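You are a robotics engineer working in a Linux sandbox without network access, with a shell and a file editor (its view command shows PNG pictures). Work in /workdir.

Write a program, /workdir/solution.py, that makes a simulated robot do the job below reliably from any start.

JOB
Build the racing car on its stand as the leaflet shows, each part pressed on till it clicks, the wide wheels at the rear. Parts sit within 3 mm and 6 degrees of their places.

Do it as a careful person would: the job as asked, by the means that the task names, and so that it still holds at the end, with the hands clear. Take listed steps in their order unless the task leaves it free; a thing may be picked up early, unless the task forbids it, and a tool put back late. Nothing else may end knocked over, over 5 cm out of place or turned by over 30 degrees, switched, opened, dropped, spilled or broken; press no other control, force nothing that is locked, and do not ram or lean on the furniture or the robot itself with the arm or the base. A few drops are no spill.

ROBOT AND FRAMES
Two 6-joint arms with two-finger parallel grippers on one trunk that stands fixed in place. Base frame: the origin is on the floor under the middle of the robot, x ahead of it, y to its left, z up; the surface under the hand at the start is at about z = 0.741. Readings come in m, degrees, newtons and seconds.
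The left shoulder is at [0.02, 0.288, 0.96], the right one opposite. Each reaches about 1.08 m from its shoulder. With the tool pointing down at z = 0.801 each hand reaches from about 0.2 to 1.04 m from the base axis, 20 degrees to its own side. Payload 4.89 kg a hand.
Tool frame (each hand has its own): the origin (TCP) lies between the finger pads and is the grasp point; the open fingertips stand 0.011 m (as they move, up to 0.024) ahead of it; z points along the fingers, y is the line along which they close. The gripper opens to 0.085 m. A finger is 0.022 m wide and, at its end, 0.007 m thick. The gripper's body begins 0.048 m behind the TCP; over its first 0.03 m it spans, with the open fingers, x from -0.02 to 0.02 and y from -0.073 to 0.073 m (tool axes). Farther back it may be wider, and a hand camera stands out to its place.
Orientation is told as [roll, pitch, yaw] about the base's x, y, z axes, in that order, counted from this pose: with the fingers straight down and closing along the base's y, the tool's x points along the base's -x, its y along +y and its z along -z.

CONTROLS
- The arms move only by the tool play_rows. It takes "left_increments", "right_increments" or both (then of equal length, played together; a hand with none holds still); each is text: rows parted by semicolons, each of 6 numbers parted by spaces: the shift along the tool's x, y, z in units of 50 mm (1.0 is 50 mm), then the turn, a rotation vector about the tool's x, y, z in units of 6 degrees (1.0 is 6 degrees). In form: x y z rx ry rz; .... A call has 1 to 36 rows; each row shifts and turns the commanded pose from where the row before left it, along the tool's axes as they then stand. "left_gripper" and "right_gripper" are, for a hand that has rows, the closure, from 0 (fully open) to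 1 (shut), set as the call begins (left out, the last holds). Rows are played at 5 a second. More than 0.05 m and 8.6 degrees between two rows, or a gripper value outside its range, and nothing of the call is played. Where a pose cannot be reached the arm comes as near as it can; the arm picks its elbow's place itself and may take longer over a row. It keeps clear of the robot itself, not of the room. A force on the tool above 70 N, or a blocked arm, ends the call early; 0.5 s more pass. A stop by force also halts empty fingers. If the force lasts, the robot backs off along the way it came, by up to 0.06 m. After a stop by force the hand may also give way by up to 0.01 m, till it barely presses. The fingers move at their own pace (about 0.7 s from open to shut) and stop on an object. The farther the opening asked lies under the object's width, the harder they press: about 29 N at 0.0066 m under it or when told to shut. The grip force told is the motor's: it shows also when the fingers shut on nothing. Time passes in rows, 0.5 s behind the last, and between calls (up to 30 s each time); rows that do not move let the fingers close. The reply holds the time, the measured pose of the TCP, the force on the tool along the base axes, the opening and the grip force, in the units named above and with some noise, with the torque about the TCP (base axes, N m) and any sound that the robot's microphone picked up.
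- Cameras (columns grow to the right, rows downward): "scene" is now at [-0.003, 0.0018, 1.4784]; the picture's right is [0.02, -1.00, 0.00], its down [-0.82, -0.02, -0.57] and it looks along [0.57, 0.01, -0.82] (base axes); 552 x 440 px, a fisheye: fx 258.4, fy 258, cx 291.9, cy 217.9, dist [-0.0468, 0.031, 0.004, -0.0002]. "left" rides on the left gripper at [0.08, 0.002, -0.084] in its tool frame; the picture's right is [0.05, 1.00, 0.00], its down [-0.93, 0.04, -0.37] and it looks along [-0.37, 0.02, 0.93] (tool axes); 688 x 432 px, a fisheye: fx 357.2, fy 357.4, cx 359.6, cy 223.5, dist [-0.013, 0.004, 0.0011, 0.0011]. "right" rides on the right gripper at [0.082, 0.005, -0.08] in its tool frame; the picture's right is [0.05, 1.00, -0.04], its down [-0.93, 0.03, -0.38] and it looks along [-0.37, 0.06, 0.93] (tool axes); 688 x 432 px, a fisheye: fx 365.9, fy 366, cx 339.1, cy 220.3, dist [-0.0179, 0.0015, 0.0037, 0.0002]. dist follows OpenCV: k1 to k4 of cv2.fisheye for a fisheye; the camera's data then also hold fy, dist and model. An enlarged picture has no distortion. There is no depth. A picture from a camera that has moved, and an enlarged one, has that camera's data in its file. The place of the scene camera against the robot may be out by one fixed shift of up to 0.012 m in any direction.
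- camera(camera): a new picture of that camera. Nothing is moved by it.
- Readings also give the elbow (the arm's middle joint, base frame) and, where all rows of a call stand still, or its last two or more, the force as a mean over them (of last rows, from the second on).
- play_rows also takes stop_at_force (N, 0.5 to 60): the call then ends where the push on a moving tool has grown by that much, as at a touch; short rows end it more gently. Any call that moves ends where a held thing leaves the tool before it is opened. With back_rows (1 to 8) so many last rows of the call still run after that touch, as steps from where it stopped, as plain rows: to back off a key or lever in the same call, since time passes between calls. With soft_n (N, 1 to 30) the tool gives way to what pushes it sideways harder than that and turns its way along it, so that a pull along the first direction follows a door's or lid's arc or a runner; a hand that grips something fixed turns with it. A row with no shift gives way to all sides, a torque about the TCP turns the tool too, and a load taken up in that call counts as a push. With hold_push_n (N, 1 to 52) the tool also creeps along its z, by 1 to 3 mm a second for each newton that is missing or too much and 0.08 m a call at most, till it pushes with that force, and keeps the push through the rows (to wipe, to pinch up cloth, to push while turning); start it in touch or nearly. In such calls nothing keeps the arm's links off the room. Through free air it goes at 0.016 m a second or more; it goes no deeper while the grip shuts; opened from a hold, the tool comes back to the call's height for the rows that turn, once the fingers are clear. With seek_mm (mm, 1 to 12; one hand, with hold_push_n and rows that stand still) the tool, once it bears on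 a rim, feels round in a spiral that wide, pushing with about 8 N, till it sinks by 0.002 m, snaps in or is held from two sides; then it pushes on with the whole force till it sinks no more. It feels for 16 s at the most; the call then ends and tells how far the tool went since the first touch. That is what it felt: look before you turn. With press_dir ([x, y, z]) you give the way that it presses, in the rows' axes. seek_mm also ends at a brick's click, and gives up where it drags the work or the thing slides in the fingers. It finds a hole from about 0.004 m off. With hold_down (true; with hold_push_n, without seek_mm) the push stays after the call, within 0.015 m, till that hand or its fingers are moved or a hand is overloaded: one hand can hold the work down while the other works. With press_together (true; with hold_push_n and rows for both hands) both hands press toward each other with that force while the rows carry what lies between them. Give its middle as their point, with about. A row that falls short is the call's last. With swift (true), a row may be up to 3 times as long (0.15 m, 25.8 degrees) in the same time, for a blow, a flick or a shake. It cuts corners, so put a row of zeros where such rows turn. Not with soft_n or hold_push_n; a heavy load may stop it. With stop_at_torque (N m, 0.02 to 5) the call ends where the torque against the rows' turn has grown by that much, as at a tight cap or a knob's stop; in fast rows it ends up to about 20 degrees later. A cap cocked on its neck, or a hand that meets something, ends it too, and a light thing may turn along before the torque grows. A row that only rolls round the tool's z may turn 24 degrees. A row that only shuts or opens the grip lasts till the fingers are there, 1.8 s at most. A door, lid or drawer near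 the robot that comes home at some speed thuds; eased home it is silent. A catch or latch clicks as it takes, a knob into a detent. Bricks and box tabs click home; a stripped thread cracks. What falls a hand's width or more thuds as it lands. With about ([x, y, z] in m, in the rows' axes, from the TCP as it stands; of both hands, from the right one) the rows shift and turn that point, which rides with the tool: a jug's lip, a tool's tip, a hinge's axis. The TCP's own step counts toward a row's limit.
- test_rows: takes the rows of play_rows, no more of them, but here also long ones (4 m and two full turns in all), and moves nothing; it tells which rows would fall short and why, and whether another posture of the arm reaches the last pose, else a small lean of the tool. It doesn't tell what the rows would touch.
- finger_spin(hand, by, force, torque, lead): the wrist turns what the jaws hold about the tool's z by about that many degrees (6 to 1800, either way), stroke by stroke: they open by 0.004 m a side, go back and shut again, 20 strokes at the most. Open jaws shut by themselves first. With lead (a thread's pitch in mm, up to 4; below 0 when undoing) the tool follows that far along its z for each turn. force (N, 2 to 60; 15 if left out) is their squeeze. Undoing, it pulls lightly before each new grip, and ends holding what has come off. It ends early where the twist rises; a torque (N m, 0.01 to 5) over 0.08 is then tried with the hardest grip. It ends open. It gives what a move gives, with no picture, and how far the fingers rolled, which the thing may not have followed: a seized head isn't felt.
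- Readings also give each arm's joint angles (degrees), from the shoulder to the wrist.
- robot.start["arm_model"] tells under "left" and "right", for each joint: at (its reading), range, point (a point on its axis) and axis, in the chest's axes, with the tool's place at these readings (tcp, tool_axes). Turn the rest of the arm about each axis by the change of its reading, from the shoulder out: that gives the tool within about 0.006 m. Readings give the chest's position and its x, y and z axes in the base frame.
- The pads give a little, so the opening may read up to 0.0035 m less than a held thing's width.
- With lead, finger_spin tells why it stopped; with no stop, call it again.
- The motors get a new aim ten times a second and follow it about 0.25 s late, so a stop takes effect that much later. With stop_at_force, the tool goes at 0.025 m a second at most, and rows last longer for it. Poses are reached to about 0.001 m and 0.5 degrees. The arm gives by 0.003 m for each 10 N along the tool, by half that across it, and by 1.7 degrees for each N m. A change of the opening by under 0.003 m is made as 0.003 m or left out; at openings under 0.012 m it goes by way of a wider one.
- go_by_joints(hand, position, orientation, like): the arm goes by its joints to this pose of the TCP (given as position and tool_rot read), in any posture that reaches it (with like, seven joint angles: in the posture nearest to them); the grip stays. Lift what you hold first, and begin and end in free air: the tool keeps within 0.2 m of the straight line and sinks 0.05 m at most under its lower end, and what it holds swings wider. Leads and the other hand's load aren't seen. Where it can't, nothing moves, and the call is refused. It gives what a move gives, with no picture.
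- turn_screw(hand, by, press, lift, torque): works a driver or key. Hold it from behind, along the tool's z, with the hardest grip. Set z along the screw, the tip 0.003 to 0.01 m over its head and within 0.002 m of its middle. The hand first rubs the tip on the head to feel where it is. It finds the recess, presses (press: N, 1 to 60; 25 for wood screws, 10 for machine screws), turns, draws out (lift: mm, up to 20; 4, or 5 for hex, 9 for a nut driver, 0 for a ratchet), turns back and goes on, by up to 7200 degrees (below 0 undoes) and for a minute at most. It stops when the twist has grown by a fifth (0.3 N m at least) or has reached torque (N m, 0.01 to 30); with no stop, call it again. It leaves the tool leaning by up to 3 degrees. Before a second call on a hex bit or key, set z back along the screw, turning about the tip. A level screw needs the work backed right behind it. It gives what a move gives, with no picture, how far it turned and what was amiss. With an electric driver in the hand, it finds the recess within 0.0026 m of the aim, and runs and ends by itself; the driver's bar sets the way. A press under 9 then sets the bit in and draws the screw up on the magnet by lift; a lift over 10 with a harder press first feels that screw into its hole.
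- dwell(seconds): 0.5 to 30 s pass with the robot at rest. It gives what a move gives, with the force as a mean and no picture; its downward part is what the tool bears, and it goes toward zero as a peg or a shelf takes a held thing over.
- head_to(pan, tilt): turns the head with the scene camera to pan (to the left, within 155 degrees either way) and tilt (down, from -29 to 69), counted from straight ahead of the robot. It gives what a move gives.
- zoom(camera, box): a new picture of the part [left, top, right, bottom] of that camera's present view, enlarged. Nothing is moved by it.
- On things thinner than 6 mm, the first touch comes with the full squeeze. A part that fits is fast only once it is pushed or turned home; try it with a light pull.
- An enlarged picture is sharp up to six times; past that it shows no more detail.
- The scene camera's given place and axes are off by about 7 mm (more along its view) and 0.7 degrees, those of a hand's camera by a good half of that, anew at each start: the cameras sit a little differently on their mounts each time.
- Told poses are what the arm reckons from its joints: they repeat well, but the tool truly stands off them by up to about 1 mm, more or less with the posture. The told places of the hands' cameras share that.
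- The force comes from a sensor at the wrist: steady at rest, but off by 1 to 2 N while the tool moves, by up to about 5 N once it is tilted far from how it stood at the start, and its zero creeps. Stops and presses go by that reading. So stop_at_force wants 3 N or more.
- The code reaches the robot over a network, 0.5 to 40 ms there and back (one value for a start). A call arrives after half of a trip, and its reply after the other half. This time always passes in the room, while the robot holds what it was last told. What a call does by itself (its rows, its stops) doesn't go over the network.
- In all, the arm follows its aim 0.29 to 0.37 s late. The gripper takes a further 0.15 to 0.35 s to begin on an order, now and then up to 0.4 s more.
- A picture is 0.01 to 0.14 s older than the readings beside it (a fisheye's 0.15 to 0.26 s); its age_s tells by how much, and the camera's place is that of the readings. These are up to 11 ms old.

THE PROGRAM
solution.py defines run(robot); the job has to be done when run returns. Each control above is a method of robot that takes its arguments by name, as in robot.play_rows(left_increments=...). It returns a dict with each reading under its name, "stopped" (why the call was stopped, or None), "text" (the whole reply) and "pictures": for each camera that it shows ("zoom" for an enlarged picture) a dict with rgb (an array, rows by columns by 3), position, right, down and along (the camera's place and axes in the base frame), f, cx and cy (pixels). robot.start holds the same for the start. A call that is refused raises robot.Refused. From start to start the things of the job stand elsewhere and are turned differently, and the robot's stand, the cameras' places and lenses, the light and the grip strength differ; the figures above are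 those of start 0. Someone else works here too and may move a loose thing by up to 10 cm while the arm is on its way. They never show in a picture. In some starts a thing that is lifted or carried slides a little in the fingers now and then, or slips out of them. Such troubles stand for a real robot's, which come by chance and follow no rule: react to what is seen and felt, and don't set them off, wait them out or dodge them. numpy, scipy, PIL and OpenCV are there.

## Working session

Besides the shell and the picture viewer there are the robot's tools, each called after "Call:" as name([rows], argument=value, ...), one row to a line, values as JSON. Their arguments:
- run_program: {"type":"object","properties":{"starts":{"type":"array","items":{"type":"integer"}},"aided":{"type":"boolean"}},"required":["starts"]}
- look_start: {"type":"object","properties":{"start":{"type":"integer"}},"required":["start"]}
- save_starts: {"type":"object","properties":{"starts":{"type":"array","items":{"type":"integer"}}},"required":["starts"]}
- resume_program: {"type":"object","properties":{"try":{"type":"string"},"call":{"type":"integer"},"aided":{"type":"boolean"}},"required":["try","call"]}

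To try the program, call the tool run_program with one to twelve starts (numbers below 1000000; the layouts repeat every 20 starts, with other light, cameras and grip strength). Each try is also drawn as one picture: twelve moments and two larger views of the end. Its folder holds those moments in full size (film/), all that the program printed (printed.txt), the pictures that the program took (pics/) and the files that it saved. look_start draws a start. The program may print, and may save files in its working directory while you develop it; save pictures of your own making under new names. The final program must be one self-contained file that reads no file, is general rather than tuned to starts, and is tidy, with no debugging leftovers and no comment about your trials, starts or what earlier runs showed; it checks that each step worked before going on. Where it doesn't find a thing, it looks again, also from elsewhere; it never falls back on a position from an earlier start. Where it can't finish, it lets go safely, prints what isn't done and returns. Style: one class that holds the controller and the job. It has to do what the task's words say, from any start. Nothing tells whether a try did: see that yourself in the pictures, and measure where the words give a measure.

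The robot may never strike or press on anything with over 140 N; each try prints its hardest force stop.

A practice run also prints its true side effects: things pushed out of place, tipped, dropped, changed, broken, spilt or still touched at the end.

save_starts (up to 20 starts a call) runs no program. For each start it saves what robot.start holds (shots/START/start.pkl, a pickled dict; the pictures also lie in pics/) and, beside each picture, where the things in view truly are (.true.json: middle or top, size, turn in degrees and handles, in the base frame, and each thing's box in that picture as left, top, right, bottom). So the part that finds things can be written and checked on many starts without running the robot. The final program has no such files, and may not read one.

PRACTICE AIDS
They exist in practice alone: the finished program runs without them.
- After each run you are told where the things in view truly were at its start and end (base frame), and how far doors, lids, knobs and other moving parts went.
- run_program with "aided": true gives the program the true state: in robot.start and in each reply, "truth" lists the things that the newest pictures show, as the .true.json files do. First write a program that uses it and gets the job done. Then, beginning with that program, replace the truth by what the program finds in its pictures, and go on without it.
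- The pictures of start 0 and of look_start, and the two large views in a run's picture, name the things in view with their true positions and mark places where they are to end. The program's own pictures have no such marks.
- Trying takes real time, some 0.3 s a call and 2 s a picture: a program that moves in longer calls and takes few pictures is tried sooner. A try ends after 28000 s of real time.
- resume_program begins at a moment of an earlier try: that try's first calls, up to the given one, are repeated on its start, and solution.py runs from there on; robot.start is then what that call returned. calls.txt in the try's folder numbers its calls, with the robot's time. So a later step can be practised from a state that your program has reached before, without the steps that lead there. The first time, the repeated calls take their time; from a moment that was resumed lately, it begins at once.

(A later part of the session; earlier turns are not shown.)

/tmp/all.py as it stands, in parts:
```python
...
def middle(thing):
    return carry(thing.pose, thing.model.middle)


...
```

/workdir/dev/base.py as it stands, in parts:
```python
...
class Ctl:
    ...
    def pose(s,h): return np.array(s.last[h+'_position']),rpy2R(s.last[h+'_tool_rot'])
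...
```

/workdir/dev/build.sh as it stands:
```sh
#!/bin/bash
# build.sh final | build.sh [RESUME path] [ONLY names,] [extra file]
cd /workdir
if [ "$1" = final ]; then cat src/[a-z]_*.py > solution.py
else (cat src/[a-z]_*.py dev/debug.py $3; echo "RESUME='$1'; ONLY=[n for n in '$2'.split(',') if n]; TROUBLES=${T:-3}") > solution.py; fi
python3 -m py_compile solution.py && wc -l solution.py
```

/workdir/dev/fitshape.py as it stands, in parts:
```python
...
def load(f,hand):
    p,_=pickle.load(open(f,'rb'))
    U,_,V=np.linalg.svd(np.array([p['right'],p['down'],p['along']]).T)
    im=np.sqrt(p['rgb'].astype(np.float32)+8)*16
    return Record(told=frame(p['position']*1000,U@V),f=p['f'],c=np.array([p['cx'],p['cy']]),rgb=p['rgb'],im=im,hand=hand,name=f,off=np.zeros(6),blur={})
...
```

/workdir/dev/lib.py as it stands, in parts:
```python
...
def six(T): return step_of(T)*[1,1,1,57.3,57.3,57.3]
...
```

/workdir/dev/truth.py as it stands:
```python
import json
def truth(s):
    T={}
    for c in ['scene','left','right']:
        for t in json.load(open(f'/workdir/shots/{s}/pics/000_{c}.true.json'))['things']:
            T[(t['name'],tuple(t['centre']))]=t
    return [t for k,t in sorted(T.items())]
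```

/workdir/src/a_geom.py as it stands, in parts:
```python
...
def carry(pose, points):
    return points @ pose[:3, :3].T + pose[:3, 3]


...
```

```bash
cd /workdir && cat src/g_*.py; cat dev/debug.py dev/t_plan.py dev/ed.py
```

```text
    # ------------------------------------------------------------ planning

    def cost_at(self, hand, pose, width, opening, cloud, other=None):
        """What it costs to have the hand there, its fingers between the width and the opening."""
        cost = self.effort(hand, pose, other)
        if np.isfinite(cost):
            room = self.room(pose @ frame((fingertip(width) - fingertip(opening)) * Z), opening, cloud)
            cost += tightness(room) if room > 1 else np.inf
        return cost

    def plan(self, part, start, goals, ignored, steepest=np.pi, extra=lambda *_: 0):
        """The easiest way to take a part to one of the goals, which differ in place and yaw only."""
        @lru_cache(maxsize=None)
        def placing(hand, flip, k):
            width, poses = grips.widths[k], [goal @ grips.poses[k] @ FLIPS[flip] for goal in goals]
            each = [self.cost_at(hand, pose, width, width + 6, there) for pose in poses]
            best = np.argmin(each)
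            more = extra(hand, poses[best], width) if np.isfinite(each[best]) else 0
            return each[best] + more, goals[best]

        grips = part.grips = part.grips or grips_of(part)
        there = self.cloud(part, *ignored)
        here = np.vstack([there, carry(start, part.model.coarse)])
        starts = [start @ twin for twin in part.twins]
        costs = grips.costs + strain(grips, goals[0], self.heights)
        costs[slant(goals[0] @ grips.poses) > steepest] = np.inf
        costs = np.array([costs + strain(grips, pose, self.heights) for pose in starts])
        move, least = None, np.inf
        for (twin, k), hand, flip in product(cheapest(costs, 600), SIDE, (0, 1)):
            cost, grip, width = costs[twin, k], grips.poses[k] @ FLIPS[flip], grips.widths[k]
            if cost + 1.5 >= least:
                break
            if len(goals) == 1 and cost + placing(hand, flip, k)[0] + 1 >= least:
                continue
            taking, opening = min((self.cost_at(hand, starts[twin] @ grip, width, wider, here), wider)
                                  for wider in (width + 14, width + 8))
            if cost + taking < least and cost + taking + placing(hand, flip, k)[0] < least:
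                least = cost + taking + placing(hand, flip, k)[0]
                move = Record(part=part, hand=hand, grip=grip, width=width, opening=opening,
                              start=starts[twin], goal=placing(hand, flip, k)[1], mounts=False)
        return move

    def backing(self, wheel, car, hand, pose, cloud):
        """The cost and pose of the other hand as it backs the axle's far end against this one."""
        end = wheel.seat[:3, 3] * [1, -1, 1]
        outer = HUB_FACE * self.scale
        if any(part.mounted and norm(part.seat[:3, 3] - end) < 1 for part in self.parts):
            outer = 2 * abs(end[1]) - outer
        way = (car @ wheel.seat)[:3, 2]
        point = carry(car, end * [1, 0, 1]) - outer * way
        cloud = np.vstack([cloud, carry(pose, gripper(60).coarse)])
        choices = [(self.cost_at(OTHER[hand], frame(-6 * way) @ pusher, 0, 0, cloud, pose), pusher)
                   for pusher in pushers(point, way)]
        return min(choices, key=lambda choice: choice[0])

    def plan_pushing(self, part, car, cloud):
        """For each hand that it takes, where shut fingers push a part home, and which way."""
        seat = car @ part.seat
        near_axis = part.model.cloud[norm(part.model.cloud[:, :2] - PUSH_AT[:2], axis=1) < 9]
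        point, way = carry(seat, near_axis[:, 2].max() * Z + (0 if part.round else PUSH_AT)), -seat[:3, 2]
        pushes, least = None, np.inf
        for hand, pose in product(SIDE, pushers(point, way, seat[:3, 0])):
            cost = self.cost_at(hand, frame(-8 * way) @ pose, 0, 0, cloud)
            choice = {hand: (pose, way)}
            if part.round and cost < least:
                more, other = self.backing(part, car, hand, pose, cloud)
                cost, choice[OTHER[hand]] = cost + more, (other, -way)
            if cost < least:
                pushes, least = choice, cost
        return pushes

    def plan_mounting(self, part, ignored):
        def wheel_cost(hand, pose, width):
            return (self.cost_at(hand, frame(15 * seat[:3, 2]) @ pose, width, width, cloud)
                    + self.backing(part, self.car.pose, hand, pose, cloud)[0])

        seat, cloud = self.car.pose @ part.seat, self.cloud(part, *ignored)
        loose = self.cloud(part, self.car, *ignored)[len(self.bumps):]
        if min(gap(part.model, seat @ frame(height * Z), loose) for height in (0, 15)) < 3:
            return None
        limits = (50 * DEG, wheel_cost) if part.round else (20 * DEG,)
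        move = self.plan(part, part.pose, [seat], ignored, *limits)
        if move:
            move.mounts = True
        return move

    def free_places(self, part):
        """Bare places on the board, well within reach and out of the way, to put a part down."""
        points = grid(self.board.pose, self.board.half - part.model.radius - 25, 15).reshape(-1, 3)
        room = KDTree(self.cloud(part)[:, :2]).query(points[:, :2])[0] - part.model.radius
        reach = norm(points - shoulder(nearer_hand(middle(part))), axis=1)
        from_car = norm(points - middle(self.car), axis=1)
        cost = (norm(points - middle(part), axis=1) + 3 * np.maximum(reach - 780, 0)
                + 4 * np.maximum(270 - from_car, 0) + 10 * np.maximum(45 - room, 0)
                + np.where(room > 8, 0, np.inf))
        places = []
        while len(places) < 3 and np.isfinite(cost.min()):
            places.append(points[cost.argmin()])
            cost[norm(points - places[-1], axis=1) < 80] = np.inf
        return places

    def plan_put_down(self, part, ignored):
        """A way to put a part down in the clear: upright, or so that it can be set upright next."""
        part.grips = part.grips or grips_of(part)
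        counts, places = turnovers(part), self.free_places(part)
        goals = [[frame(place) @ turn(angle * DEG * Z) @ lie
                  for place in places for angle in range(0, 360, 45)] for lie in part.lies]
        for (index,) in cheapest(counts, 100) if places else []:
            choices = goals[index]
            move = self.plan(part, part.pose, choices, ignored)
            if move and counts[index] == 1:
                choices = list(islice((g for g in choices if self.plan(part, g, goals[0], [])), 3))
                move = choices and self.plan(part, part.pose, choices, ignored)
            if move:
                return move
        return None

    def plan_shifting(self, car, ignored):
        """A way to set the car down nearby, where the hands can work on all that is left."""
        def cost(pose):
            x, y, _ = pose[:3, 3]
            return change(pose) + 3 * max(x - 740, 0) + 2 * max(abs(y) - 120, 0)

        def change(pose):
            return norm(step_of(inv(car.pose) @ pose) * [1, 1, 1, 90, 90, 90])

        cloud, fixed = self.cloud(car, *ignored), self.cloud(car, *self.parts)
        places = grid(self.board.pose, self.board.half - 50, 15).reshape(-1, 3)
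        poses = [frame(place, car.pose[:3, :3]) @ turn(angle * DEG * Z)
                 for place in places for angle in range(-90, 91, 15)]
        foot = car.model.coarse[car.model.coarse[:, 2] < 5]
        for pose in sorted(poses, key=cost)[:1500]:
            if (change(pose) > 25 and self.heights(carry(pose, 1.2 * foot)).max() < 8
                    and gap(car.model, pose, cloud) > 8):
                around = np.vstack([fixed, carry(pose, car.model.coarse)])
                if all(part.mounted or self.plan_pushing(part, pose, around) for part in self.parts):
                    return self.plan(car, car.pose, [pose], ignored)
        return None

    def next_move(self, part):
        """The move that mounts a part, or else the one that has to come first."""
        attempts = [(self.plan_mounting, part), (self.plan_put_down, part)]
        if not self.plan_pushing(part, self.car.pose, self.cloud(*self.parts)):
            attempts.insert(0, (self.plan_shifting, self.car))
        for planner, thing in attempts + [(self.plan_shifting, self.car)]:
            others = self.things(thing, self.car, *self.leaflet)
            move = planner(thing, [])
            if not move and others:
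                wish = planner(thing, others)
                move = wish and self.plan_put_down(self.most_in_the_way(wish, others), [])
            if move:
                return move
        raise RuntimeError('there is no way to take it')

    def most_in_the_way(self, move, others):
        hand = gripper(round(move.opening))
        needed = [(hand, move.start @ move.grip), (hand, move.goal @ move.grip),
                  (move.part.model, move.goal)]
        if move.mounts and move.part.round:
            needed.append((gripper(0), self.backing(move.part, self.car.pose, move.hand, needed[1][1],
                                                    self.cloud(*self.parts))[1]))
        return min(others, key=lambda other: min(
            gap(model, pose, carry(other.pose, other.model.coarse), 100) for model, pose in needed))

    # ------------------------------------------------------------ handling

    def pick(self, move):
        """Takes the part, after a last look from just over it."""
        hand, part, back = move.hand, move.part, frame(-way_out(move) * Z)
        self.go(hand, move.start @ move.grip @ back, move.opening)
        view = self.look(hand, middle(part), part.model.radius + 15)
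        seen = body(part.model, move.start, freedom(3, 0.1, 0.3, 5))
        fit([view], [seen], FINE, self.things(part))
        if seen.match < 0.3:
            raise RuntimeError('it is no longer where it lay')
        part.pose, goal = seen.pose, seen.pose @ move.grip
        self.settle(hand, goal @ back, 1.2)
        self.settle(hand, goal, point=fingertip(move.width) * Z)
        self.open_to(hand, move.width - 10, wait=2)
        move.grip = inv(part.pose) @ self.tool(hand)
        if abs(self.width(hand) - move.width + 1) > 4.5:
            self.let_go(move)
            raise RuntimeError('the fingers did not close on it as meant')
        self.held[hand] = move
        self.shift(hand, 14 * Z, 5, rest=1)
        self.check_hold(hand)

    def let_go(self, move):
        """Opens the fingers a little and draws them off the part."""
        move.part.pose, self.held[move.hand] = self.tool(move.hand) @ inv(move.grip), None
        self.open_to(move.hand, max(move.width, self.width(move.hand)) + 6, wait=1)
        self.shift(move.hand, -way_out(move) * self.tool(move.hand)[:3, 2], 6, rest=1)

    def put_down(self, move):
        self.go(move.hand, frame(16 * Z) @ move.goal @ move.grip)
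        self.sight(move, middle(body(move.part.model, move.goal)))
        self.settle(move.hand, frame(6 * Z) @ move.goal @ move.grip, 1.2)
        self.shift(move.hand, -10 * Z, 0.7, rest=2, stop_at_force=4)
        self.check_hold(move.hand)
        self.let_go(move)

    def sight(self, move, target):
        """Measures how the part sits in the fingers, in which it may have slid; gives the picture."""
        tool = self.tool(move.hand)
        pose, model = tool @ inv(move.grip), move.part.model
        view = self.look(move.hand, (carry(pose, model.middle) + target) / 2, 70)
        trials = [body(model, pose, freedom(0.3, tilt=1), tool[:3, :3], bonus=0.06)]
        for slide in (0 * Z, -4 * Z, -9 * Z, 5 * tool[:3, 0], -5 * tool[:3, 0]):
            trials.append(body(model, frame(slide) @ pose, SLIDING, tool[:3, :3], bonus=0.0))
        for trial in trials:
            fit([view], [trial], FINE, self.things())
        held = max(trials, key=lambda trial: trial.match + trial.bonus)
        move.grip, move.match = inv(held.pose) @ tool, held.match
        view.screens.append(held)
        return view

    def line_up(self, move, height):
        """Holds the part that far off its seat, by pictures that show both it and the car."""
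        hand, part = move.hand, move.part

        def goal(lift):
            return frame(lift * Z) @ self.car.pose @ part.seat @ frame(height * Z) @ move.grip

        def car_in_sight():
            view = self.sight(move, (self.car.pose @ part.seat)[:3, 3])
            if move.match < 0.25:
                raise RuntimeError('it sits askew in the fingers')
            return self.check_car([view])

        self.go(hand, goal(28))
        if not car_in_sight():
            self.locate_car(hand)
            if not np.isfinite(self.cost_at(hand, goal(0), move.width, move.width, self.cloud())):
                raise RuntimeError('the car stands elsewhere now')
            self.go(hand, goal(28))
            car_in_sight()
        self.settle(hand, goal(28), 1)
        self.settle(hand, goal(0), 1)
        if part.round:
            cost, pose = self.backing(part, self.car.pose, hand, goal(0), self.cloud())
            if not np.isfinite(cost):
                raise RuntimeError('the other hand cannot back the axle')
            self.bear_on(OTHER[hand], pose, (self.car.pose @ part.seat)[:3, 2], 1)
        if not car_in_sight():
            raise RuntimeError('the car was lost from sight')
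        self.settle(hand, goal(0), point=carry(inv(move.grip), part.model.cloud[:, 2].min() * Z))

    def bear_on(self, hand, pose, way, distance):
        """Brings shut fingers to that distance from where they are to push on the car."""
        over, car = frame(25 * Z - 12 * way) @ pose, self.car.pose
        self.travel(hand, over, 0)
        if not self.check_car([self.look(hand, pose[:3, 3] + 30 * way, 90)]):
            self.car.pose = car
        pose = self.car.pose @ inv(car) @ pose
        self.settle(hand, frame(-(distance + 6) * way) @ pose, 1.2)
        self.settle(hand, frame(-distance * way) @ pose)

    def mount(self, move):
        """Sets the held part on its pegs, or its pin in the hub, and presses it home."""
        hand, part = move.hand, move.part
        height = 13 if part.round else 10
        self.line_up(move, height)
        seat, start = self.car.pose @ part.seat, self.tool(hand)
        ways = {hand: -seat[:3, 2], **({OTHER[hand]: seat[:3, 2]} if part.round else {})}
        for offset in FEELING:
            self.settle(hand, frame(seat[:3, :2] @ offset) @ start)
            self.shift(hand, (height + 6) * ways[hand], 0.8, rest=2, stop_at_force=6)
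            self.check_hold(hand)
            sunk = (self.tool(hand) - start)[:3, 3] @ ways[hand]
            if sunk > (7.5 if part.round else 5.8):
                break
            self.shift(hand, -sunk * ways[hand], 2, rest=2)
        else:
            raise RuntimeError('it did not find its seat')
        clicked = self.press(ways)
        if part.round:
            self.shift(OTHER[hand], 6 * ways[hand], 3, rest=1)
        self.let_go(move)
        if clicked:
            self.attach(part)

    def push_home(self, part):
        """Presses a part that already rests in its seat, with shut fingers."""
        pushes = self.plan_pushing(part, self.car.pose, self.cloud(part))
        if not pushes:
            raise RuntimeError('the fingers cannot get at it')
        for hand in SIDE:
            self.park(hand)
        for hand, (pose, way) in pushes.items():
            self.bear_on(hand, pose, way, 1 if hand != next(iter(pushes)) else 8)
        hand, (_, way) = next(iter(pushes.items()))
        self.shift(hand, 22 * way, 0.8, rest=2, stop_at_force=6)
        clicked = self.press({hand: way for hand, (_, way) in pushes.items()})
        for hand, (_, way) in pushes.items():
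            self.shift(hand, -8 * way, 3, rest=1)
        if not clicked:
            raise RuntimeError('it did not click')
        self.attach(part)

    def press(self, ways):
        """Pushes each hand straight along its way, ever harder, till it clicks; then eases off."""
        def step(shifts):
            return self.play({hand: line(self.tool(hand), shifts[hand], 2) for hand in ways}, rest=2)

        clicks, shifts = self.clicks, {}
        zeros = {hand: self.force(hand) for hand in ways}
        starts = {hand: self.tool(hand)[:3, 3] for hand in ways}
        aims = dict(starts)
        for force in range(12, 61, 6):
            for hand, way in ways.items():
                missing = self.force(hand) - zeros[hand] + force * way
                shifts[hand] = 0.12 * missing + 0.25 * (missing @ way) * way
                aims[hand] = aims[hand] + shifts[hand]
            if step(shifts):
                return self.clicks > clicks
            sunk = sum((self.tool(hand)[:3, 3] - starts[hand]) @ way for hand, way in ways.items())
            if self.clicks > clicks or sunk > 6:
                break
        step({hand: self.tool(hand)[:3, 3] - aims[hand] for hand in ways})
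        return self.clicks > clicks

    def attach(self, part):
        """Makes a part that has clicked a piece of the car's model."""
        part.mounted = True
        self.car.pieces = self.car.pieces + [
            solid(p.paint, carry(part.seat, p.points * self.scale) / self.scale, p.rounding, p.seen)
            for p in part.pieces]
        self.car.model, self.car.grips = shape(self.car.pieces, self.scale), None

    def free_hands(self):
        """Draws the hands back from whatever went wrong and puts down what they hold."""
        for hand in sorted(SIDE, key=lambda hand: self.held[hand] is not None):
            move, tool = self.held[hand], self.tool(hand)
            if move:
                move.goal = move.start
                self.put_down(move)
            elif self.room(tool, self.width(hand), self.cloud()) < 14:
                self.shift(hand, -35 * tool[:3, 2], 6, rest=1)

    # ------------------------------------------------------------ the steps

    def get_ready(self):
        for hand in SIDE:
            self.park(hand)
        self.find_board()
        for hand in SIDE:
            self.calibrate(hand)
        self.car = part_of('chassis', self.scale)
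        self.survey()

    def advance(self, part):
        """Takes the next step toward having a part on the car."""
        self.locate(part)
        if in_seat(part, self.car.pose @ part.seat):
            self.push_home(part)
            return
        move = self.next_move(part)
        self.pick(move)
        if move.mounts:
            self.mount(move)
        else:
            self.put_down(move)
            if move.part is self.car:
                self.locate_car(move.hand)

    def build_in(self, part):
        """Works on a part till it has clicked, starting afresh when something goes wrong."""
        trouble = None
        for _ in range(12):
            try:
                if trouble:
                    self.free_hands()
                trouble = None
                self.advance(part)
            except RuntimeError as error:
                trouble = error
                print(f'{part.name}: {error}')
            if part.mounted:
                return
        raise RuntimeError(f'the {part.name} could not be put on')

    def run(self):
        self.get_ready()
        for part in self.parts:
            self.build_in(part)
        for hand in SIDE:
            self.park(hand)


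def run(robot):
    CarBuilder(robot).run()


import pickle, time, traceback, os
np.set_printoptions(suppress=True,linewidth=200,precision=2)
def six(T): return (step_of(T)*[1,1,1,57.3,57.3,57.3]).round(2)+0
def overlay(v,things,size=400,others=(),crop=True,gamma=.7):
    im=(255*(v.rgb[:,:,::-1]/255.)**gamma).astype(np.uint8)
    U=[project(v,carry(inv(v.pose)@t.pose,visible_edges(v,t,[*things,*others])[0])) for t in things]
    u=project(v,carry(inv(v.pose)@things[0].pose,things[0].model.cloud))
    lo,hi=(u.min(0),u.max(0)) if crop else (np.zeros(2),v.size*1.)
    k=size/((hi-lo).max()*(1.4 if crop else 1)); A=np.c_[-np.eye(2)*k,size/2+k*(lo+hi)/2]
    im=cv2.warpAffine(im,A,(size,size),flags=cv2.INTER_LINEAR)
    for u,c in zip(U,[(0,255,0),(255,0,255),(0,255,255)]*9):
        for p in u@A[:,:2].T+A[:,2]: cv2.circle(im,tuple(int(x) for x in np.round(p*16)),10,c,-1,cv2.LINE_AA,4)
    return im
class Spy:
    def __init__(s,r): s.r=r; s.start=r.start; s.Refused=r.Refused; s.n=0; s.truth={}; s.log=open('log.txt','w'); s.shots=0; s.peak=s.feels=s.troubles=0
    def __getattr__(s,k):
        def f(**a):
            o=getattr(s.r,k)(**a); s.n+=1
            if k in('zoom','camera'): s.shots+=1; s.truth=o.get('truth') or []; print(s.n,k,a,file=s.log)
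            else:
                hs=[h for h in SIDE if h+'_increments' in a]; s.peak=max([s.peak]+[norm(o[h+'_ft_force']) for h in hs]); s.feels+=any(a[h+'_increments'].count(';')>18 for h in hs)
                print(s.n,k[:4],'t%.0f'%o.get('time',0),*['%s=%s'%(q[:6],v.count(';')+1 if 'incr' in q else np.round(v,2).tolist()) for q,v in a.items()],*['%s p%s r%s F%s T%s w%.1f g%.0f'%(h[0],np.array(o[h+'_position'])*1000,np.array(o[h+'_tool_rot']),np.array(o[h+'_ft_force']),np.array(o[h+'_torque']),o[h+'_gripper_width']*1000,o[h+'_gripper_force']) for h in hs],(o.get('stopped') or '').replace('the force on the tool changed by as much as was asked','force').split('; the commanded')[0],[l for l in o['text'].split('\n') if not l.startswith(('left','right','time','chest','head','stopped'))] or '',file=s.log,flush=True)
            return o
        return f
class Dev(CarBuilder):
    def __init__(s,r):
        if RESUME: s.robot=r; s.state=r.start
        else: super().__init__(r)
    def say(s,*a): print('#%d'%s.robot.n,*a,file=s.out,flush=True); print('##',*a,file=s.robot.log,flush=True)
    def snap(s):
        for p in [s.car,*s.parts]: p.model.sketches.clear()
        pickle.dump({k:v for k,v in vars(s).items() if k not in('robot','out')},open('snap%d.pkl'%s.robot.n,'wb')); s.say('snap t%.0f cpu%.0f'%(s.state['time'],time.process_time()))
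    def save(s,name,ims): cv2.imwrite('v%04d_%s.jpg'%(s.robot.n,name.replace(' ','')),np.hstack(ims))
    def err(s,p,pose=None):
        T=[t for t in s.robot.truth if all(w in t['name'] for w in p.name.split())]
        return min((np.array(t['centre'])*1000-carry(p.pose if pose is None else pose,p.model.middle) for t in T),key=norm).round(1) if T else ''
    def survey(s,*a):
        super().survey(*a); s.say('survey scale %.4f'%s.scale,'car',six(s.car.pose)[[0,1,2,5]],'bumps',len(s.bumps),'missing',[p.name for p in s.parts if p.pose is None and not p.mounted])
    def look_round(s,*a):
        s.robot.last=super().look_round(*a); return s.robot.last
    def inspect(s,p):
        old=p.pose; r=super().inspect(p); s.say('inspect',p.name,*((middle(p).round(),'up',p.pose[2,:3].round(2)+0,'moved %.1f %.0f'%(norm(middle(p)-carry(old,p.model.middle)),norm(turn_of(inv(old)@p.pose))/DEG),s.err(p)) if p.pose is not None else ('NOT THERE',carry(old,p.model.middle).round())),'m%.2f'%max(MERITS[-3:]))
        s.save('in_'+p.name,[overlay(v,[body(p.model,old if p.pose is None else p.pose)],300) for v in s.robot.last]); return r
    def pick(s,m):
        s.say('pick',m.part.name,m.hand,'w%.1f+%.0f'%(m.width,m.opening-m.width),'tip',carry(m.grip,fingertip(m.width)*Z).round(1)+0,'z',m.grip[:3,2].round(2)+0,'x',m.grip[:3,0].round(1)+0,'slant %.0f %.0f'%(slant(m.pose@m.grip)/DEG,slant(m.goal@m.grip)/DEG))
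        super().pick(m); s.say('  held w%.1f'%s.width(m.hand),'fix',six(inv(m.pose)@m.part.pose),'match %.2f'%MATCH[-1])
    def sight(s,m,*a):
        g=m.grip; v=super().sight(m,*a); s.say('  sight',six(inv(g)@m.grip),'m',np.array(MATCH[-6:]))
        s.save('si_'+m.part.name,[overlay(v,[v.screens[-1],s.car],600,crop=False)] if 0 else [overlay(Record(**{**vars(v),'screens':v.screens[:1]}),[v.screens[-1]]+[s.car]*(m.part is not s.car),600,crop=False)]); return v
    def check_car(s,V):
        c=s.car.pose; r=super().check_car(V); s.say('  car',six(inv(c)@s.car.pose)[[0,1,2,5]],'m%.2f len%.0f'%(MATCH[-1],FITS[-1][1][0].length)); return r
    def press(s,ways):
        for h in ways:
            m=s.held[h]
            if m: s.say('  touch at',six(inv(s.car.pose@m.part.seat)@s.tool(h)@inv(m.grip)),'tries',s.robot.feels)
        s.robot.peak=0; n=s.robot.n; h=next(iter(ways)); p=s.tool(h); r=super().press(ways); s.say('  press',r,'peak %.0f'%s.robot.peak,'steps',s.robot.n-n-1,'sunk %.1f'%((s.tool(h)-p)[:3,3]@ways[h]),'after',s.force(h)); return r
    def line_up(s,*a):
        super().line_up(*a); s.robot.feels=0
    def advance(s,p):
        try: super().advance(p)
        except RuntimeError as e:
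            s.say('TROUBLE',*['%s:%d'%(f.name,f.lineno) for f in traceback.extract_tb(e.__traceback__)][2:],e); s.robot.troubles+=1
            if s.robot.troubles>=TROUBLES: raise ValueError('enough')
            raise
    def attach(s,p):
        super().attach(p); s.say('MOUNTED',p.name); s.snap()
    def refresh(s):
        for p,(n,place) in zip(s.parts,LEAFLET): vars(p).update({k:v for k,v in vars(part_of(n,s.scale,place)).items() if k not in('pose','mounted')})
        s.car.last_seen=None
    def get_ready(s):
        if RESUME: vars(s).update(pickle.load(open(RESUME,'rb'))); s.robot.n=int(RESUME.split('snap')[1][:-4]); s.state=s.robot.start; s.refresh()
        else: super().get_ready(); s.snap()
    def build_in(s,p):
        if not p.mounted and (not ONLY or p.name in ONLY): super().build_in(p)
MERITS=[]; MATCH=[]; FITS=[]
_best_fit=best_fit; _fit=fit
def best_fit(*a):
    r=_best_fit(*a); MERITS.append(r.merit); return r
def fit(views,things,*a,**k):
    _fit(views,things,*a,**k); MATCH.extend(t.match for t in things); FITS[:]=[(views,things)]
def run(robot):
    d=Dev(Spy(robot)); d.out=open('out.txt','w')
    try: d.run()
    except Exception as e: d.say(*['%s:%d'%(f.name,f.lineno) for f in traceback.extract_tb(e.__traceback__)][2:],repr(e)); print('exception')
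from lib import *
NAMES={'chassis':'chassis','radiator':'radiator','nose':'nose','seat':'seat','dashboard':'dashboard','hoop':'hoop','engine':'engine','intake':'intake','gearbox':'gearbox','wing':'wing','front':'front wheel','rear racing':'rear wheel'}
def world(s,seed=0):
    rng=np.random.default_rng(s+100*seed); T=list({(t['name'],tuple(t['centre'])):t for t in truth(s)+truth(s+20)}.values())
    b=[t for t in T if 'project' in t['name']][0]; c=[t for t in T if 'chassis' in t['name']][0]; z=c['foot_top_z'][0]
    d=CarBuilder.__new__(CarBuilder); d.held=dict.fromkeys(SIDE); d.scale=c['size'][0]/.289
    d.board=Record(pose=frame([*np.array(b['centre'][:2])*1000,z*1000])@turn(Z*(b['yaw']+90)*DEG),half=np.array(b['size'][1::-1])*500)
    d.car=part_of('chassis',d.scale); d.car.pose=frame([*np.array(c['centre'][:2])*1000,z*1000])@turn(Z*c['yaw']*DEG)
    d.leaflet=[body(shape([solid('grey',[(d.board.half[0]+25+x,y,zz-12) for y in (-230,200) for x,zz in [(0,0),(0,5),(160,290),(200,290),(200,0)]])],spacing=6),d.board.pose)]
    d.parts=[part_of(n,d.scale,p) for n,p in LEAFLET]; d.mounts={h:frame([80,0,-84]) for h in SIDE}
    d.bumps=np.vstack([carry(d.board.pose,grid(frame([-115,y+k,8]),(14,4),2).reshape(-1,3)) for y in (-215,-110,105,210) for k in (-19,19)])
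    for p in d.parts:
        m=[t for t in T if any(k in t['name'] and v==p.name for k,v in NAMES.items())]
        if not m: p.pose=None; continue
        t=m[0]; T=[q for q in T if not(q['name']==t['name'] and norm(np.subtract(q['centre'],t['centre']))<.02)]
        lie=p.lies[0] if t['tilt']<45 else max(p.lies,key=lambda l:l[2,0])
        p.pose=frame([*np.array(t['centre'][:2])*1000,z*1000])@turn(Z*((t['yaw']+(90 if p.round else 0))*DEG if p.round or not seed else rng.uniform(0,7)))@lie
        p.pose[2,3]-=d.heights(carry(p.pose,p.model.cloud)).min()
    return d
if __name__=='__main__':
  for s in eval(sys.argv[1]):
    d=world(s,int(sys.argv[2])); out=[]; t0=time.time()
    for p in d.parts:
        t=time.time(); o=p.name[:4]
        for k in range(5 if p.pose is not None else 0):
            try:
                c=middle(p); h=nearer_hand(c); dx,dy,_=c-shoulder(h); [d.viewpoint(h,c,unit(.6*heading(np.arctan2(dy,dx)+a*DEG)-Z),240) for a in (-110,0,110)]
                m=d.next_move(p)
            except RuntimeError as e: o+=' FAIL(%s %s)'%(str(e)[-7:],middle(p).round()); break
            a,b=slant(m.start@m.grip)/DEG,slant(m.goal@m.grip)/DEG
            if not m.mounts or a>20 or b>5: o+=':%s%s%.0f/%.0f'%('' if m.part is p else m.part.name[:4].upper(),m.hand[0],a,b)
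            if m.mounts: break
            m.part.pose=m.goal
        d.attach(p)
        if time.time()-t>12: o+='(%.0fs)'%(time.time()-t)
        if len(o)>4: out.append(o)
    print(s,'%.0fs'%(time.time()-t0),*out,flush=True)
def sub(f,a,b):
    f='/workdir/'+f; s=open(f).read(); assert s.count(a)==1,(f,a[:60],s.count(a)); open(f,'w').write(s.replace(a,b))
def put(f,name,text):
    """replace def `name` (function or method) by text"""
    import re
    f='/workdir/'+f; L=open(f).read().split('\n'); idx=[i for i,l in enumerate(L) if re.match(r'( {4})?def %s\('%name,l)]
    ind=len(text.lstrip('\n'))-len(text.lstrip()) if text.strip() else None
    idx=[i for i in idx if ind is None or len(L[i])-len(L[i].lstrip())==ind]; assert len(idx)==1,(name,idx)
    i=idx[0]; ind=len(L[i])-len(L[i].lstrip()); j=i+1
    while j<len(L) and (not L[j].strip() or len(L[j])-len(L[j].lstrip())>ind): j+=1
    if text.strip():
        while not L[j-1].strip(): j-=1
    open(f,'w').write('\n'.join(L[:i]+(text.strip('\n').split('\n') if text.strip() else [])+L[j:]))
```

```bash
cd /workdir && sed -i 's/m\.pose/m.start/g' dev/debug.py && T=3 dev/build.sh /workdir/runs/011_start0/snap42.pkl && cat dev/lib.py dev/mont.py
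```

```text
1972 solution.py
import glob,pickle,os,sys,time,json
os.environ['OMP_NUM_THREADS']='1'; os.environ['OPENBLAS_NUM_THREADS']='1'
open("/tmp/all.py","w").write("".join(open(_f).read() for _f in sorted(glob.glob("/workdir/src/[a-z]_*.py")))); exec(compile("".join(open(_f).read() for _f in sorted(glob.glob("/workdir/src/[a-z]_*.py"))),"/tmp/all.py","exec"))
np.set_printoptions(suppress=True,linewidth=200,precision=2)
from truth import truth
RUNS={int(d.split('start')[1]):d for d in sorted(glob.glob('/workdir/runs/009_*')+glob.glob('/workdir/runs/010_*'))}
def pic(s,n): return pickle.load(open(f'{RUNS[s]}/{n}.pkl','rb'))
def toolof(st,h): return frame(np.array(st[h+'_position'])*1000,Rotation.from_euler('xyz',st[h+'_tool_rot'],degrees=True).as_matrix()@TOOL_DOWN)
def six(T): return step_of(T)*[1,1,1,57.3,57.3,57.3]
def overlay(v,things,size=400,others=(),crop=True,gamma=.7):
    im=(255*(v.rgb[:,:,::-1]/255.)**gamma).astype(np.uint8)
    U=[project(v,carry(inv(v.pose)@t.pose,visible_edges(v,t,[*things,*others])[0])) for t in things]
    u=project(v,carry(inv(v.pose)@things[0].pose,things[0].model.cloud))
    lo,hi=(u.min(0),u.max(0)) if crop else (np.zeros(2),v.size*1.)
    k=size/((hi-lo).max()*(1.3 if crop else 1)); A=np.c_[-np.eye(2)*k,size/2+k*(lo+hi)/2]
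    im=cv2.warpAffine(im,A,(size,size),flags=cv2.INTER_LINEAR)
    for u,c in zip(U,[(0,255,0),(255,0,255),(0,255,255)]*9):
        for p in u@A[:,:2].T+A[:,2]: cv2.circle(im,tuple(int(x) for x in np.round(p*16)),12,c,-1,cv2.LINE_AA,4)
    return im
def sheet(ims,cols,name='m'):
    ims=list(ims)
    while len(ims)%cols: ims.append(0*ims[0])
    cv2.imwrite(f'/workdir/pics/{name}.png',np.vstack([np.hstack(ims[i:i+cols]) for i in range(0,len(ims),cols)]))
def shot(run,k,corr=np.eye(4)):
    f=sorted(glob.glob(glob.glob('/workdir/runs/%s*'%run)[0]+'/pics/*zoom*.png'))[k]; j=json.load(open(f[:-4]+'.json')); j['rgb']=cv2.imread(f)[:,:,::-1]; return view_of(j,corr)
#!/usr/bin/env python3
import sys,cv2,numpy as np
# mont.py cols size [flip] files...
cols,size=int(sys.argv[1]),int(sys.argv[2]); fs=sys.argv[3:]
flip=fs[0]=='flip'
if flip: fs=fs[1:]
ims=[]
for f in fs:
    a=cv2.imread(f)
    if a is None: a=np.zeros((size,size,3),np.uint8)
    if flip: a=a[::-1,::-1]
    a=cv2.resize(a,(size,int(round(size*a.shape[0]/a.shape[1]))),interpolation=cv2.INTER_AREA).copy()
    cv2.putText(a,f.split('/')[-1][:-4],(3,14),0,0.5,(0,255,255),1); ims.append(a)
H=max(i.shape[0] for i in ims)
ims=[np.vstack([i,np.zeros((H-i.shape[0],size,3),np.uint8)]) for i in ims]
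while len(ims)%cols: ims.append(np.zeros_like(ims[0]))
cv2.imwrite('/workdir/pics/m.png',np.vstack([np.hstack(ims[i:i+cols]) for i in range(0,len(ims),cols)]))
```

Call:
resume_program(try="011_start0", call=42, aided=true)

```text
start 0: the program ran to its end; ended at 733 s after 350 calls; force stops 0; side effects: none; picture: runs/017_start0/film.png
truly, at the start (base frame, m): racing car chassis middle [0.76, -0.008, 0.78], turned -111.0 degrees; copper radiator middle [0.755, 0.157, 0.758], turned -70.0 degrees; green nose cowl middle [0.918, 0.237, 0.766], turned -92.0 degrees; tan racing seat middle [0.838, 0.307, 0.773], turned -155.0 degrees; black dashboard middle [0.566, 0.197, 0.751], turned -129.0 degrees; silver roll hoop middle [0.704, 0.258, 0.783], turned 52.0 degrees; racing engine middle [0.846, -0.246, 0.769], turned 172.0 degrees; gold intake block middle [0.725, -0.272, 0.764], turned -121.0 degrees; grey gearbox middle [0.804, -0.383, 0.766], turned 155.0 degrees; yellow rear wing middle [0.732, -0.374, 0.768], turned -42.0 degrees; front racing wheel middle [0.642, 0.179, 0.776], turned 96.0 degrees; front racing wheel middle [0.641, 0.069, 0.776], turned 161.0 degrees; rear racing wheel middle [0.629, -0.139, 0.778], turned 97.0 degrees; rear racing wheel middle [0.608, -0.24, 0.778], turned 85.0 degrees; blue project board middle [0.75, -0.038, 0.751], turned -94.0 degrees
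truly, at the end (base frame, m): racing car chassis middle [0.76, -0.007, 0.78], turned -111.0 degrees; copper radiator middle [0.798, 0.092, 0.793], turned 70.0 degrees; green nose cowl middle [0.918, 0.237, 0.766], turned -92.0 degrees; tan racing seat middle [0.756, -0.017, 0.807], turned -111.0 degrees; black dashboard middle [0.772, 0.024, 0.802], turned -111.0 degrees; silver roll hoop middle [0.704, 0.258, 0.783], turned 52.0 degrees; racing engine middle [0.846, -0.246, 0.769], turned 172.0 degrees; gold intake block middle [0.725, -0.272, 0.764], turned -121.0 degrees; grey gearbox middle [0.804, -0.383, 0.766], turned 155.0 degrees; yellow rear wing middle [0.732, -0.374, 0.768], turned -42.0 degrees; front racing wheel middle [0.642, 0.179, 0.776], turned 96.0 degrees; front racing wheel middle [0.641, 0.069, 0.776], turned 161.0 degrees; rear racing wheel middle [0.629, -0.139, 0.778], turned 97.0 degrees; rear racing wheel middle [0.608, -0.24, 0.778], turned 85.0 degrees; blue project board middle [0.75, -0.038, 0.751], turned -94.0 degrees
radiator: it did not find its seat
engine: the car was not found
exception
```

```bash
cd /workdir && cat runs/017_start0/out.txt; ls runs/017_start0
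```

```text
#49 inspect radiator [755. 156. 760.] up [0.25 0.01 0.97] moved 2.6 73 [ 0.2  1.3 -2.2] m0.60
#49 pick radiator left w24.1+14 tip [0.  0.  7.5] z [ 0.26  0.   -0.97] x [1.  0.  0.3] slant 1 15
#54   held w24.2 fix [-0.62  0.01 -0.17 -0.03  0.01  0.09] match 0.34
#57   sight [ 11.18  -0.1    2.21   0.02 -15.53   0.03] m [0.39 0.54 0.54 0.5  0.46 0.54]
#57   car [ 0.12 -0.04  0.1  -0.07] m0.60 len682
#61   sight [-2.7  -0.05 -1.91  0.03 -7.37  0.19] m [0.49 0.53 0.53 0.49 0.64 0.53]
#61   car [-0.34  0.24  0.02  0.02] m0.61 len620
#116 TROUBLE mount:1768 it did not find its seat
#120   sight [ 5.63  0.08 -0.53  0.22 -9.72 -0.14] m [0.57 0.76 0.46 0.52 0.45 0.57]
#130 inspect radiator [756. 153. 758.] up [1.   0.   0.01] moved 4.1 180 [ 0.5  0.2 -0.3] m0.57
#130 pick radiator left w24.1+14 tip [1.6 0.  7.4] z [-1.  0.  0.] x [0. 0. 1.] slant 1 1
#137   held w24.2 fix [-0.01  0.23 -0.69 -0.06  0.01  0.  ] match 0.73
#141   sight [ 1.39  0.2  -0.94  0.06 -3.25  0.06] m [0.6  0.75 0.74 0.48 0.72 0.48]
#151 inspect radiator [741. 322. 759.] up [-1.    0.    0.01] moved 2.2 180 [ 0.7 -0.1 -1.2] m0.58
#151 pick radiator left w24.1+8 tip [-2.   0.  13.2] z [ 0.87  0.   -0.5 ] x [0.5 0.  0.9] slant 29 60
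#158   held w23.0 fix [ 0.06 -0.29  0.74  0.18 -0.04 -0.01] match 0.63
#162   sight [ 1.51 -0.19  0.05  0.03 -1.77 -0.04] m [0.67 0.74 0.63 0.63 0.59 0.59]
#173 inspect radiator [653. 330. 760.] up [0. 0. 1.] moved 1.5 0 [-0.1  0.4  0.4] m0.49
#173 pick radiator left w24.1+14 tip [0. 0. 6.] z [ 0.  0. -1.] x [-1.  0.  0.] slant 0 0
#179   held w24.2 fix [ 0.4   0.14 -0.02  0.    0.03  0.04] match 0.67
#182   sight [ 1.75 -0.21 -1.57  0.1  -1.49 -0.12] m [0.6  0.71 0.41 0.46 0.42 0.52]
#182   car [0.29 0.33 0.07 0.01] m0.61 len652
#185   sight [ 0.37 -0.13  0.16  0.01  0.01 -0.07] m [0.71 0.75 0.34 0.35 0.31 0.49]
#185   car [ 0.16  0.01  0.16 -0.06] m0.56 len443
#186   touch at [ 0.98  0.22 -0.22  0.22 -0.1   0.4 ] tries 1
#194   press True peak 43 steps 7 sunk 2.7 after [ 0.3 -2.   0.5]
#196 MOUNTED radiator
#196 snap t376 cpu11
#202 inspect seat [838. 306. 773.] up [0. 0. 1.] moved 1.4 1 [ 0.5  0.8 -0.3] m0.46
#202 pick seat left w37.0+14 tip [14.8  0.  24.8] z [ 0.  0. -1.] x [1. 0. 0.] slant 0 0
#208   held w37.1 fix [-0.19 -0.39 -0.05 -0.05 -0.19 -0.09] match 0.74
#211   sight [ 0.21  0.09 -0.22  0.38 -0.55  0.14] m [0.76 0.78 0.77 0.42 0.41 0.42]
#211   car [-1.03 -0.77 -0.42 -0.26] m0.56 len760
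#214   sight [ 0.    0.08 -0.17  0.06 -0.1   0.1 ] m [0.74 0.75 0.52 0.35 0.37 0.36]
#214   car [ 0.02  0.07  0.   -0.03] m0.55 len687
#216   touch at [ 0.19  0.45  1.4   0.01 -0.13  0.03] tries 1
#220   press True peak 22 steps 3 sunk 1.6 after [1.2 0.5 0.9]
#222 MOUNTED seat
#222 snap t428 cpu14
#228 inspect dashboard [566. 196. 751.] up [1. 0. 0.] moved 0.7 1 [-0.1  0.6 -0.3] m0.47
#228 pick dashboard left w38.9+8 tip [ 4.8  0.  16.3] z [-0.71  0.   -0.71] x [-0.7  0.   0.7] slant 45 45
#234   held w38.6 fix [ 0.01  0.33 -0.82  0.11  0.02  0.03] match 0.73
#238   sight [ 0.53 -0.66 -0.17 -0.07 -0.9  -0.51] m [0.6  0.62 0.61 0.53 0.35 0.35]
#248 inspect dashboard [653. 343. 768.] up [0. 0. 1.] moved 0.6 1 [0.6 0.6 0.1] m0.56
#248 pick dashboard left w19.9+14 tip [ 3.4  0.  10.5] z [ 0.  0. -1.] x [ 0. -1.  0.] slant 0 0
#254   held w19.5 fix [-0.29  0.19  0.    0.05  0.22  1.16] match 0.80
#257   sight [ 0.15 -0.1  -0.11  0.56 -0.35  0.22] m [0.63 0.63 0.68 0.56 0.53 0.63]
#257   car [-0.11  0.52  0.12  0.01] m0.67 len1233
#260   sight [ 1.43  0.45 -1.48  0.22 -2.25  0.02] m [0.57 0.59 0.64 0.56 0.59 0.61]
#260   car [0.14 0.05 0.02 0.03] m0.66 len898
#262   touch at [-0.01 -0.03 -0.35  0.15 -0.2   0.1 ] tries 1
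#266   press True peak 20 steps 3 sunk 1.7 after [0.8 0.3 2.8]
#268 MOUNTED dashboard
#268 snap t524 cpu20
#276 inspect engine NOT THERE [ 949. -298.  758.] m0.19
#308 survey scale 0.9262 car [ 759.65   -6.2   752.75 -110.8 ] bumps 280 missing ['engine']
#334 TROUBLE locate:1487 survey:1925 survey:1371 find_car:1388 the car was not found
#366 survey scale 0.9262 car [ 759.67   -6.23  752.75 -110.81] bumps 280 missing ['engine']
#392 TROUBLE locate:1487 survey:1925 survey:1371 find_car:1388 the car was not found
#392 build_in:1961 build_in:1868 advance:1950 ValueError('enough')
calls.txt
film
film.png
log.txt
out.txt
pics
printed.txt
snap196.pkl
snap222.pkl
snap268.pkl
solution.py
v0049_in_radiator.jpg
v0057_si_radiator.jpg
v0061_si_radiator.jpg
v0120_si_radiator.jpg
v0130_in_radiator.jpg
v0141_si_radiator.jpg
v0151_in_radiator.jpg
v0162_si_radiator.jpg
v0173_in_radiator.jpg
v0182_si_radiator.jpg
v0185_si_radiator.jpg
v0202_in_seat.jpg
v0211_si_seat.jpg
v0214_si_seat.jpg
v0228_in_dashboard.jpg
v0238_si_dashboard.jpg
v0248_in_dashboard.jpg
v0257_si_dashboard.jpg
v0260_si_dashboard.jpg
v0276_in_engine.jpg
```

```bash
cd /workdir/runs/017_start0 && python3 -c "
import cv2,numpy as np
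cv2.imwrite('/workdir/pics/m.png',np.vstack([cv2.imread(f) for f in ['v0049_in_radiator.jpg','v0130_in_radiator.jpg','v0151_in_radiator.jpg','v0276_in_engine.jpg']]))"; cd /workdir/dev; python3 -c "
from lib import *
for f in ['011_start0/snap42','017_start0/snap268']:
  d=pickle.load(open('/workdir/runs/%s.pkl'%f,'rb'))
  for p in d['parts']: print(p.name,p.pose is not None and middle(p).round(),p.pose is not None and p.pose[2,:3].round(2))
"
```

```text
radiator [754. 157. 758.] [1.   0.01 0.05]
seat [837. 307. 773.] [0.   0.02 1.  ]
dashboard [566. 197. 751.] [ 1.   -0.    0.01]
engine [ 949. -298.  758.] [ 0.1  -0.03 -0.99]
hoop [703. 258. 781.] [ 0.01 -0.    1.  ]
intake [ 725. -272.  763.] [ 0.01 -0.02  1.  ]
gearbox [ 804. -383.  765.] [ 0. -0.  1.]
wing [ 732. -374.  767.] [ 1.  -0.   0.1]
nose [917. 237. 766.] [-0.01 -0.02  1.  ]
rear wheel [ 629. -139.  778.] [ 1.   -0.04  0.  ]
front wheel [640.  69. 776.] [-1.   -0.02 -0.  ]
rear wheel [ 607. -240.  778.] [-1.    0.02 -0.  ]
front wheel [642. 179. 775.] [ 1.    0.05 -0.  ]
radiator [797.  90. 790.] [-0.    0.01  1.  ]
seat [756. -18. 806.] [ 0. -0.  1.]
dashboard [772.  23. 799.] [-0.  0.  1.]
engine [ 949. -298.  758.] [ 0.1  -0.03 -0.99]
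hoop [703. 258. 781.] [ 0.01 -0.    1.  ]
intake [ 725. -272.  763.] [ 0.01 -0.02  1.  ]
gearbox [ 804. -383.  765.] [ 0. -0.  1.]
wing [ 732. -374.  767.] [ 1.  -0.   0.1]
nose [917. 237. 766.] [-0.01 -0.02  1.  ]
rear wheel [ 629. -139.  778.] [ 1.   -0.04  0.  ]
front wheel [640.  69. 776.] [-1.   -0.02 -0.  ]
rear wheel [ 607. -240.  778.] [-1.    0.02 -0.  ]
front wheel [642. 179. 775.] [ 1.    0.05 -0.  ]
```

View /workdir/pics/m.png

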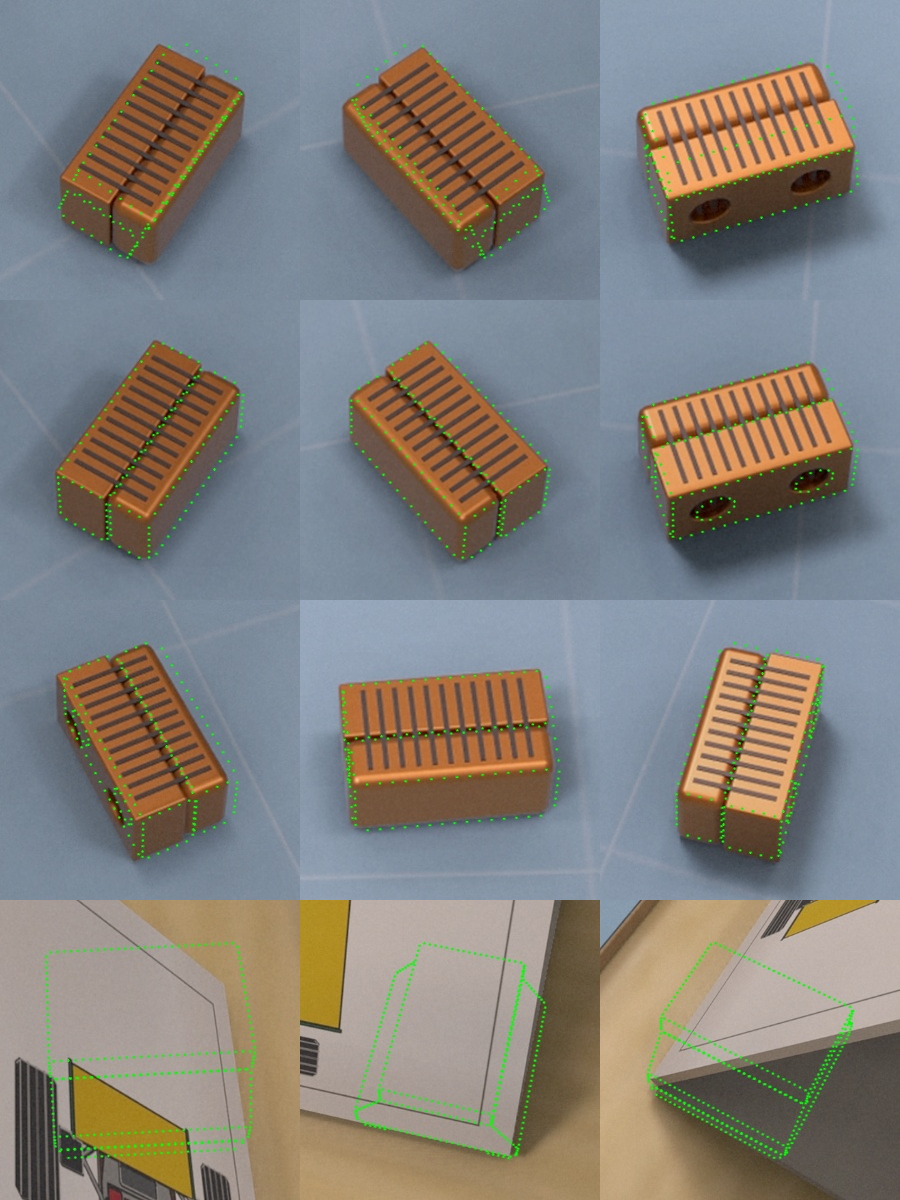

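```bash
cd /workdir; ls runs/017_start0/pics | head -8; ls runs/017_start0/pics | wc -l; cat runs/017_start0/pics/$(ls runs/017_start0/pics | grep zoom.*json | tail -1); grep -c zoom runs/017_start0/log.txt; grep zoom runs/017_start0/log.txt | awk '{printf "%s%s ", $1, substr($4,2,1)}'; cd dev; python3 -c "
from lib import *
d=pickle.load(open('/workdir/runs/017_start0/snap268.pkl','rb'))
print(); print(six(d['board'].pose),d['board'].half); print([carry(t.pose,t.model.corners) for t in d['leaflet']])"; ls /workdir/runs/017_start0/pics | grep png | tr '\n' ' ' | cut -c1-600
```

```text
052_zoom.json
052_zoom.png
057_zoom.json
057_zoom.png
059_zoom.json
059_zoom.png
062_zoom.json
062_zoom.png
228
{"position": [0.4844, -0.1716, 1.1948], "right": [0.015, 0.9991, 0.039], "down": [0.9452, -0.0268, 0.3257], "along": [0.3264, 0.032, -0.9447], "f": 502.7, "cx": 799.0, "cy": 475.8, "age_s": 0.255}113
45l 47l 49l 51l 57l 61l 120l 126l 128l 130l 133l 141l 147l 149l 151l 154l 162l 169l 171l 173l 175l 182l 185l 198l 200l 202l 204l 211l 214l 224l 226l 228l 230l 238l 244l 246l 248l 250l 257l 260l 272r 274r 276r 278r 280r 282r 285l 286l 288l 289l 291l 292l 294l 295l 298r 299r 301r 302r 304r 305r 307r 308r 311l 312l 314l 315l 317l 318l 320l 321l 324r 325r 327r 328r 330r 331r 333r 334r 336r 338r 340r 343l 344l 346l 347l 349l 350l 352l 353l 356r 357r 359r 360r 362r 363r 365r 366r 369l 370l 372l 373l 375l 376l 378l 379l 382r 383r 385r 386r 388r 389r 391r 392r 
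[748.92 -38.72 752.75  -0.     0.    -3.71] [163.75 421.25]
[array([[ 939.18, -253.47,  740.75],
       [ 939.18, -253.47,  745.75],
       [1098.85, -263.82, 1030.75],
       [1138.76, -266.41, 1030.75],
       [1138.76, -266.41,  740.75],
       [ 962.98,  113.76,  740.75],
       [ 962.98,  113.76,  745.75],
       [1122.65,  103.41, 1030.75],
       [1162.56,  100.82, 1030.75],
       [1162.56,  100.82,  740.75]])]
052_zoom.png 057_zoom.png 059_zoom.png 062_zoom.png 065_zoom.png 073_zoom.png 078_zoom.png 148_zoom.png 155_zoom.png 158_zoom.png 160_zoom.png 164_zoom.png 173_zoom.png 179_zoom.png 182_zoom.png 184_zoom.png 187_zoom.png 196_zoom.png 204_zoom.png 206_zoom.png 209_zoom.png 211_zoom.png 219_zoom.png 222_zoom.png 236_zoom.png 238_zoom.png 240_zoom.png 243_zoom.png 250_zoom.png 253_zoom.png 264_zoom.png 267_zoom.png 269_zoom.png 271_zoom.png 280_zoom.png 286_zoom.png 288_zoom.png 290_zoom.png 293_zoom.png 300_zoom.png 303_zoom.png 316_zoom.png 318_zoom.png 320_zoom.png 323_zoom.png 325_zoom.png 32
```

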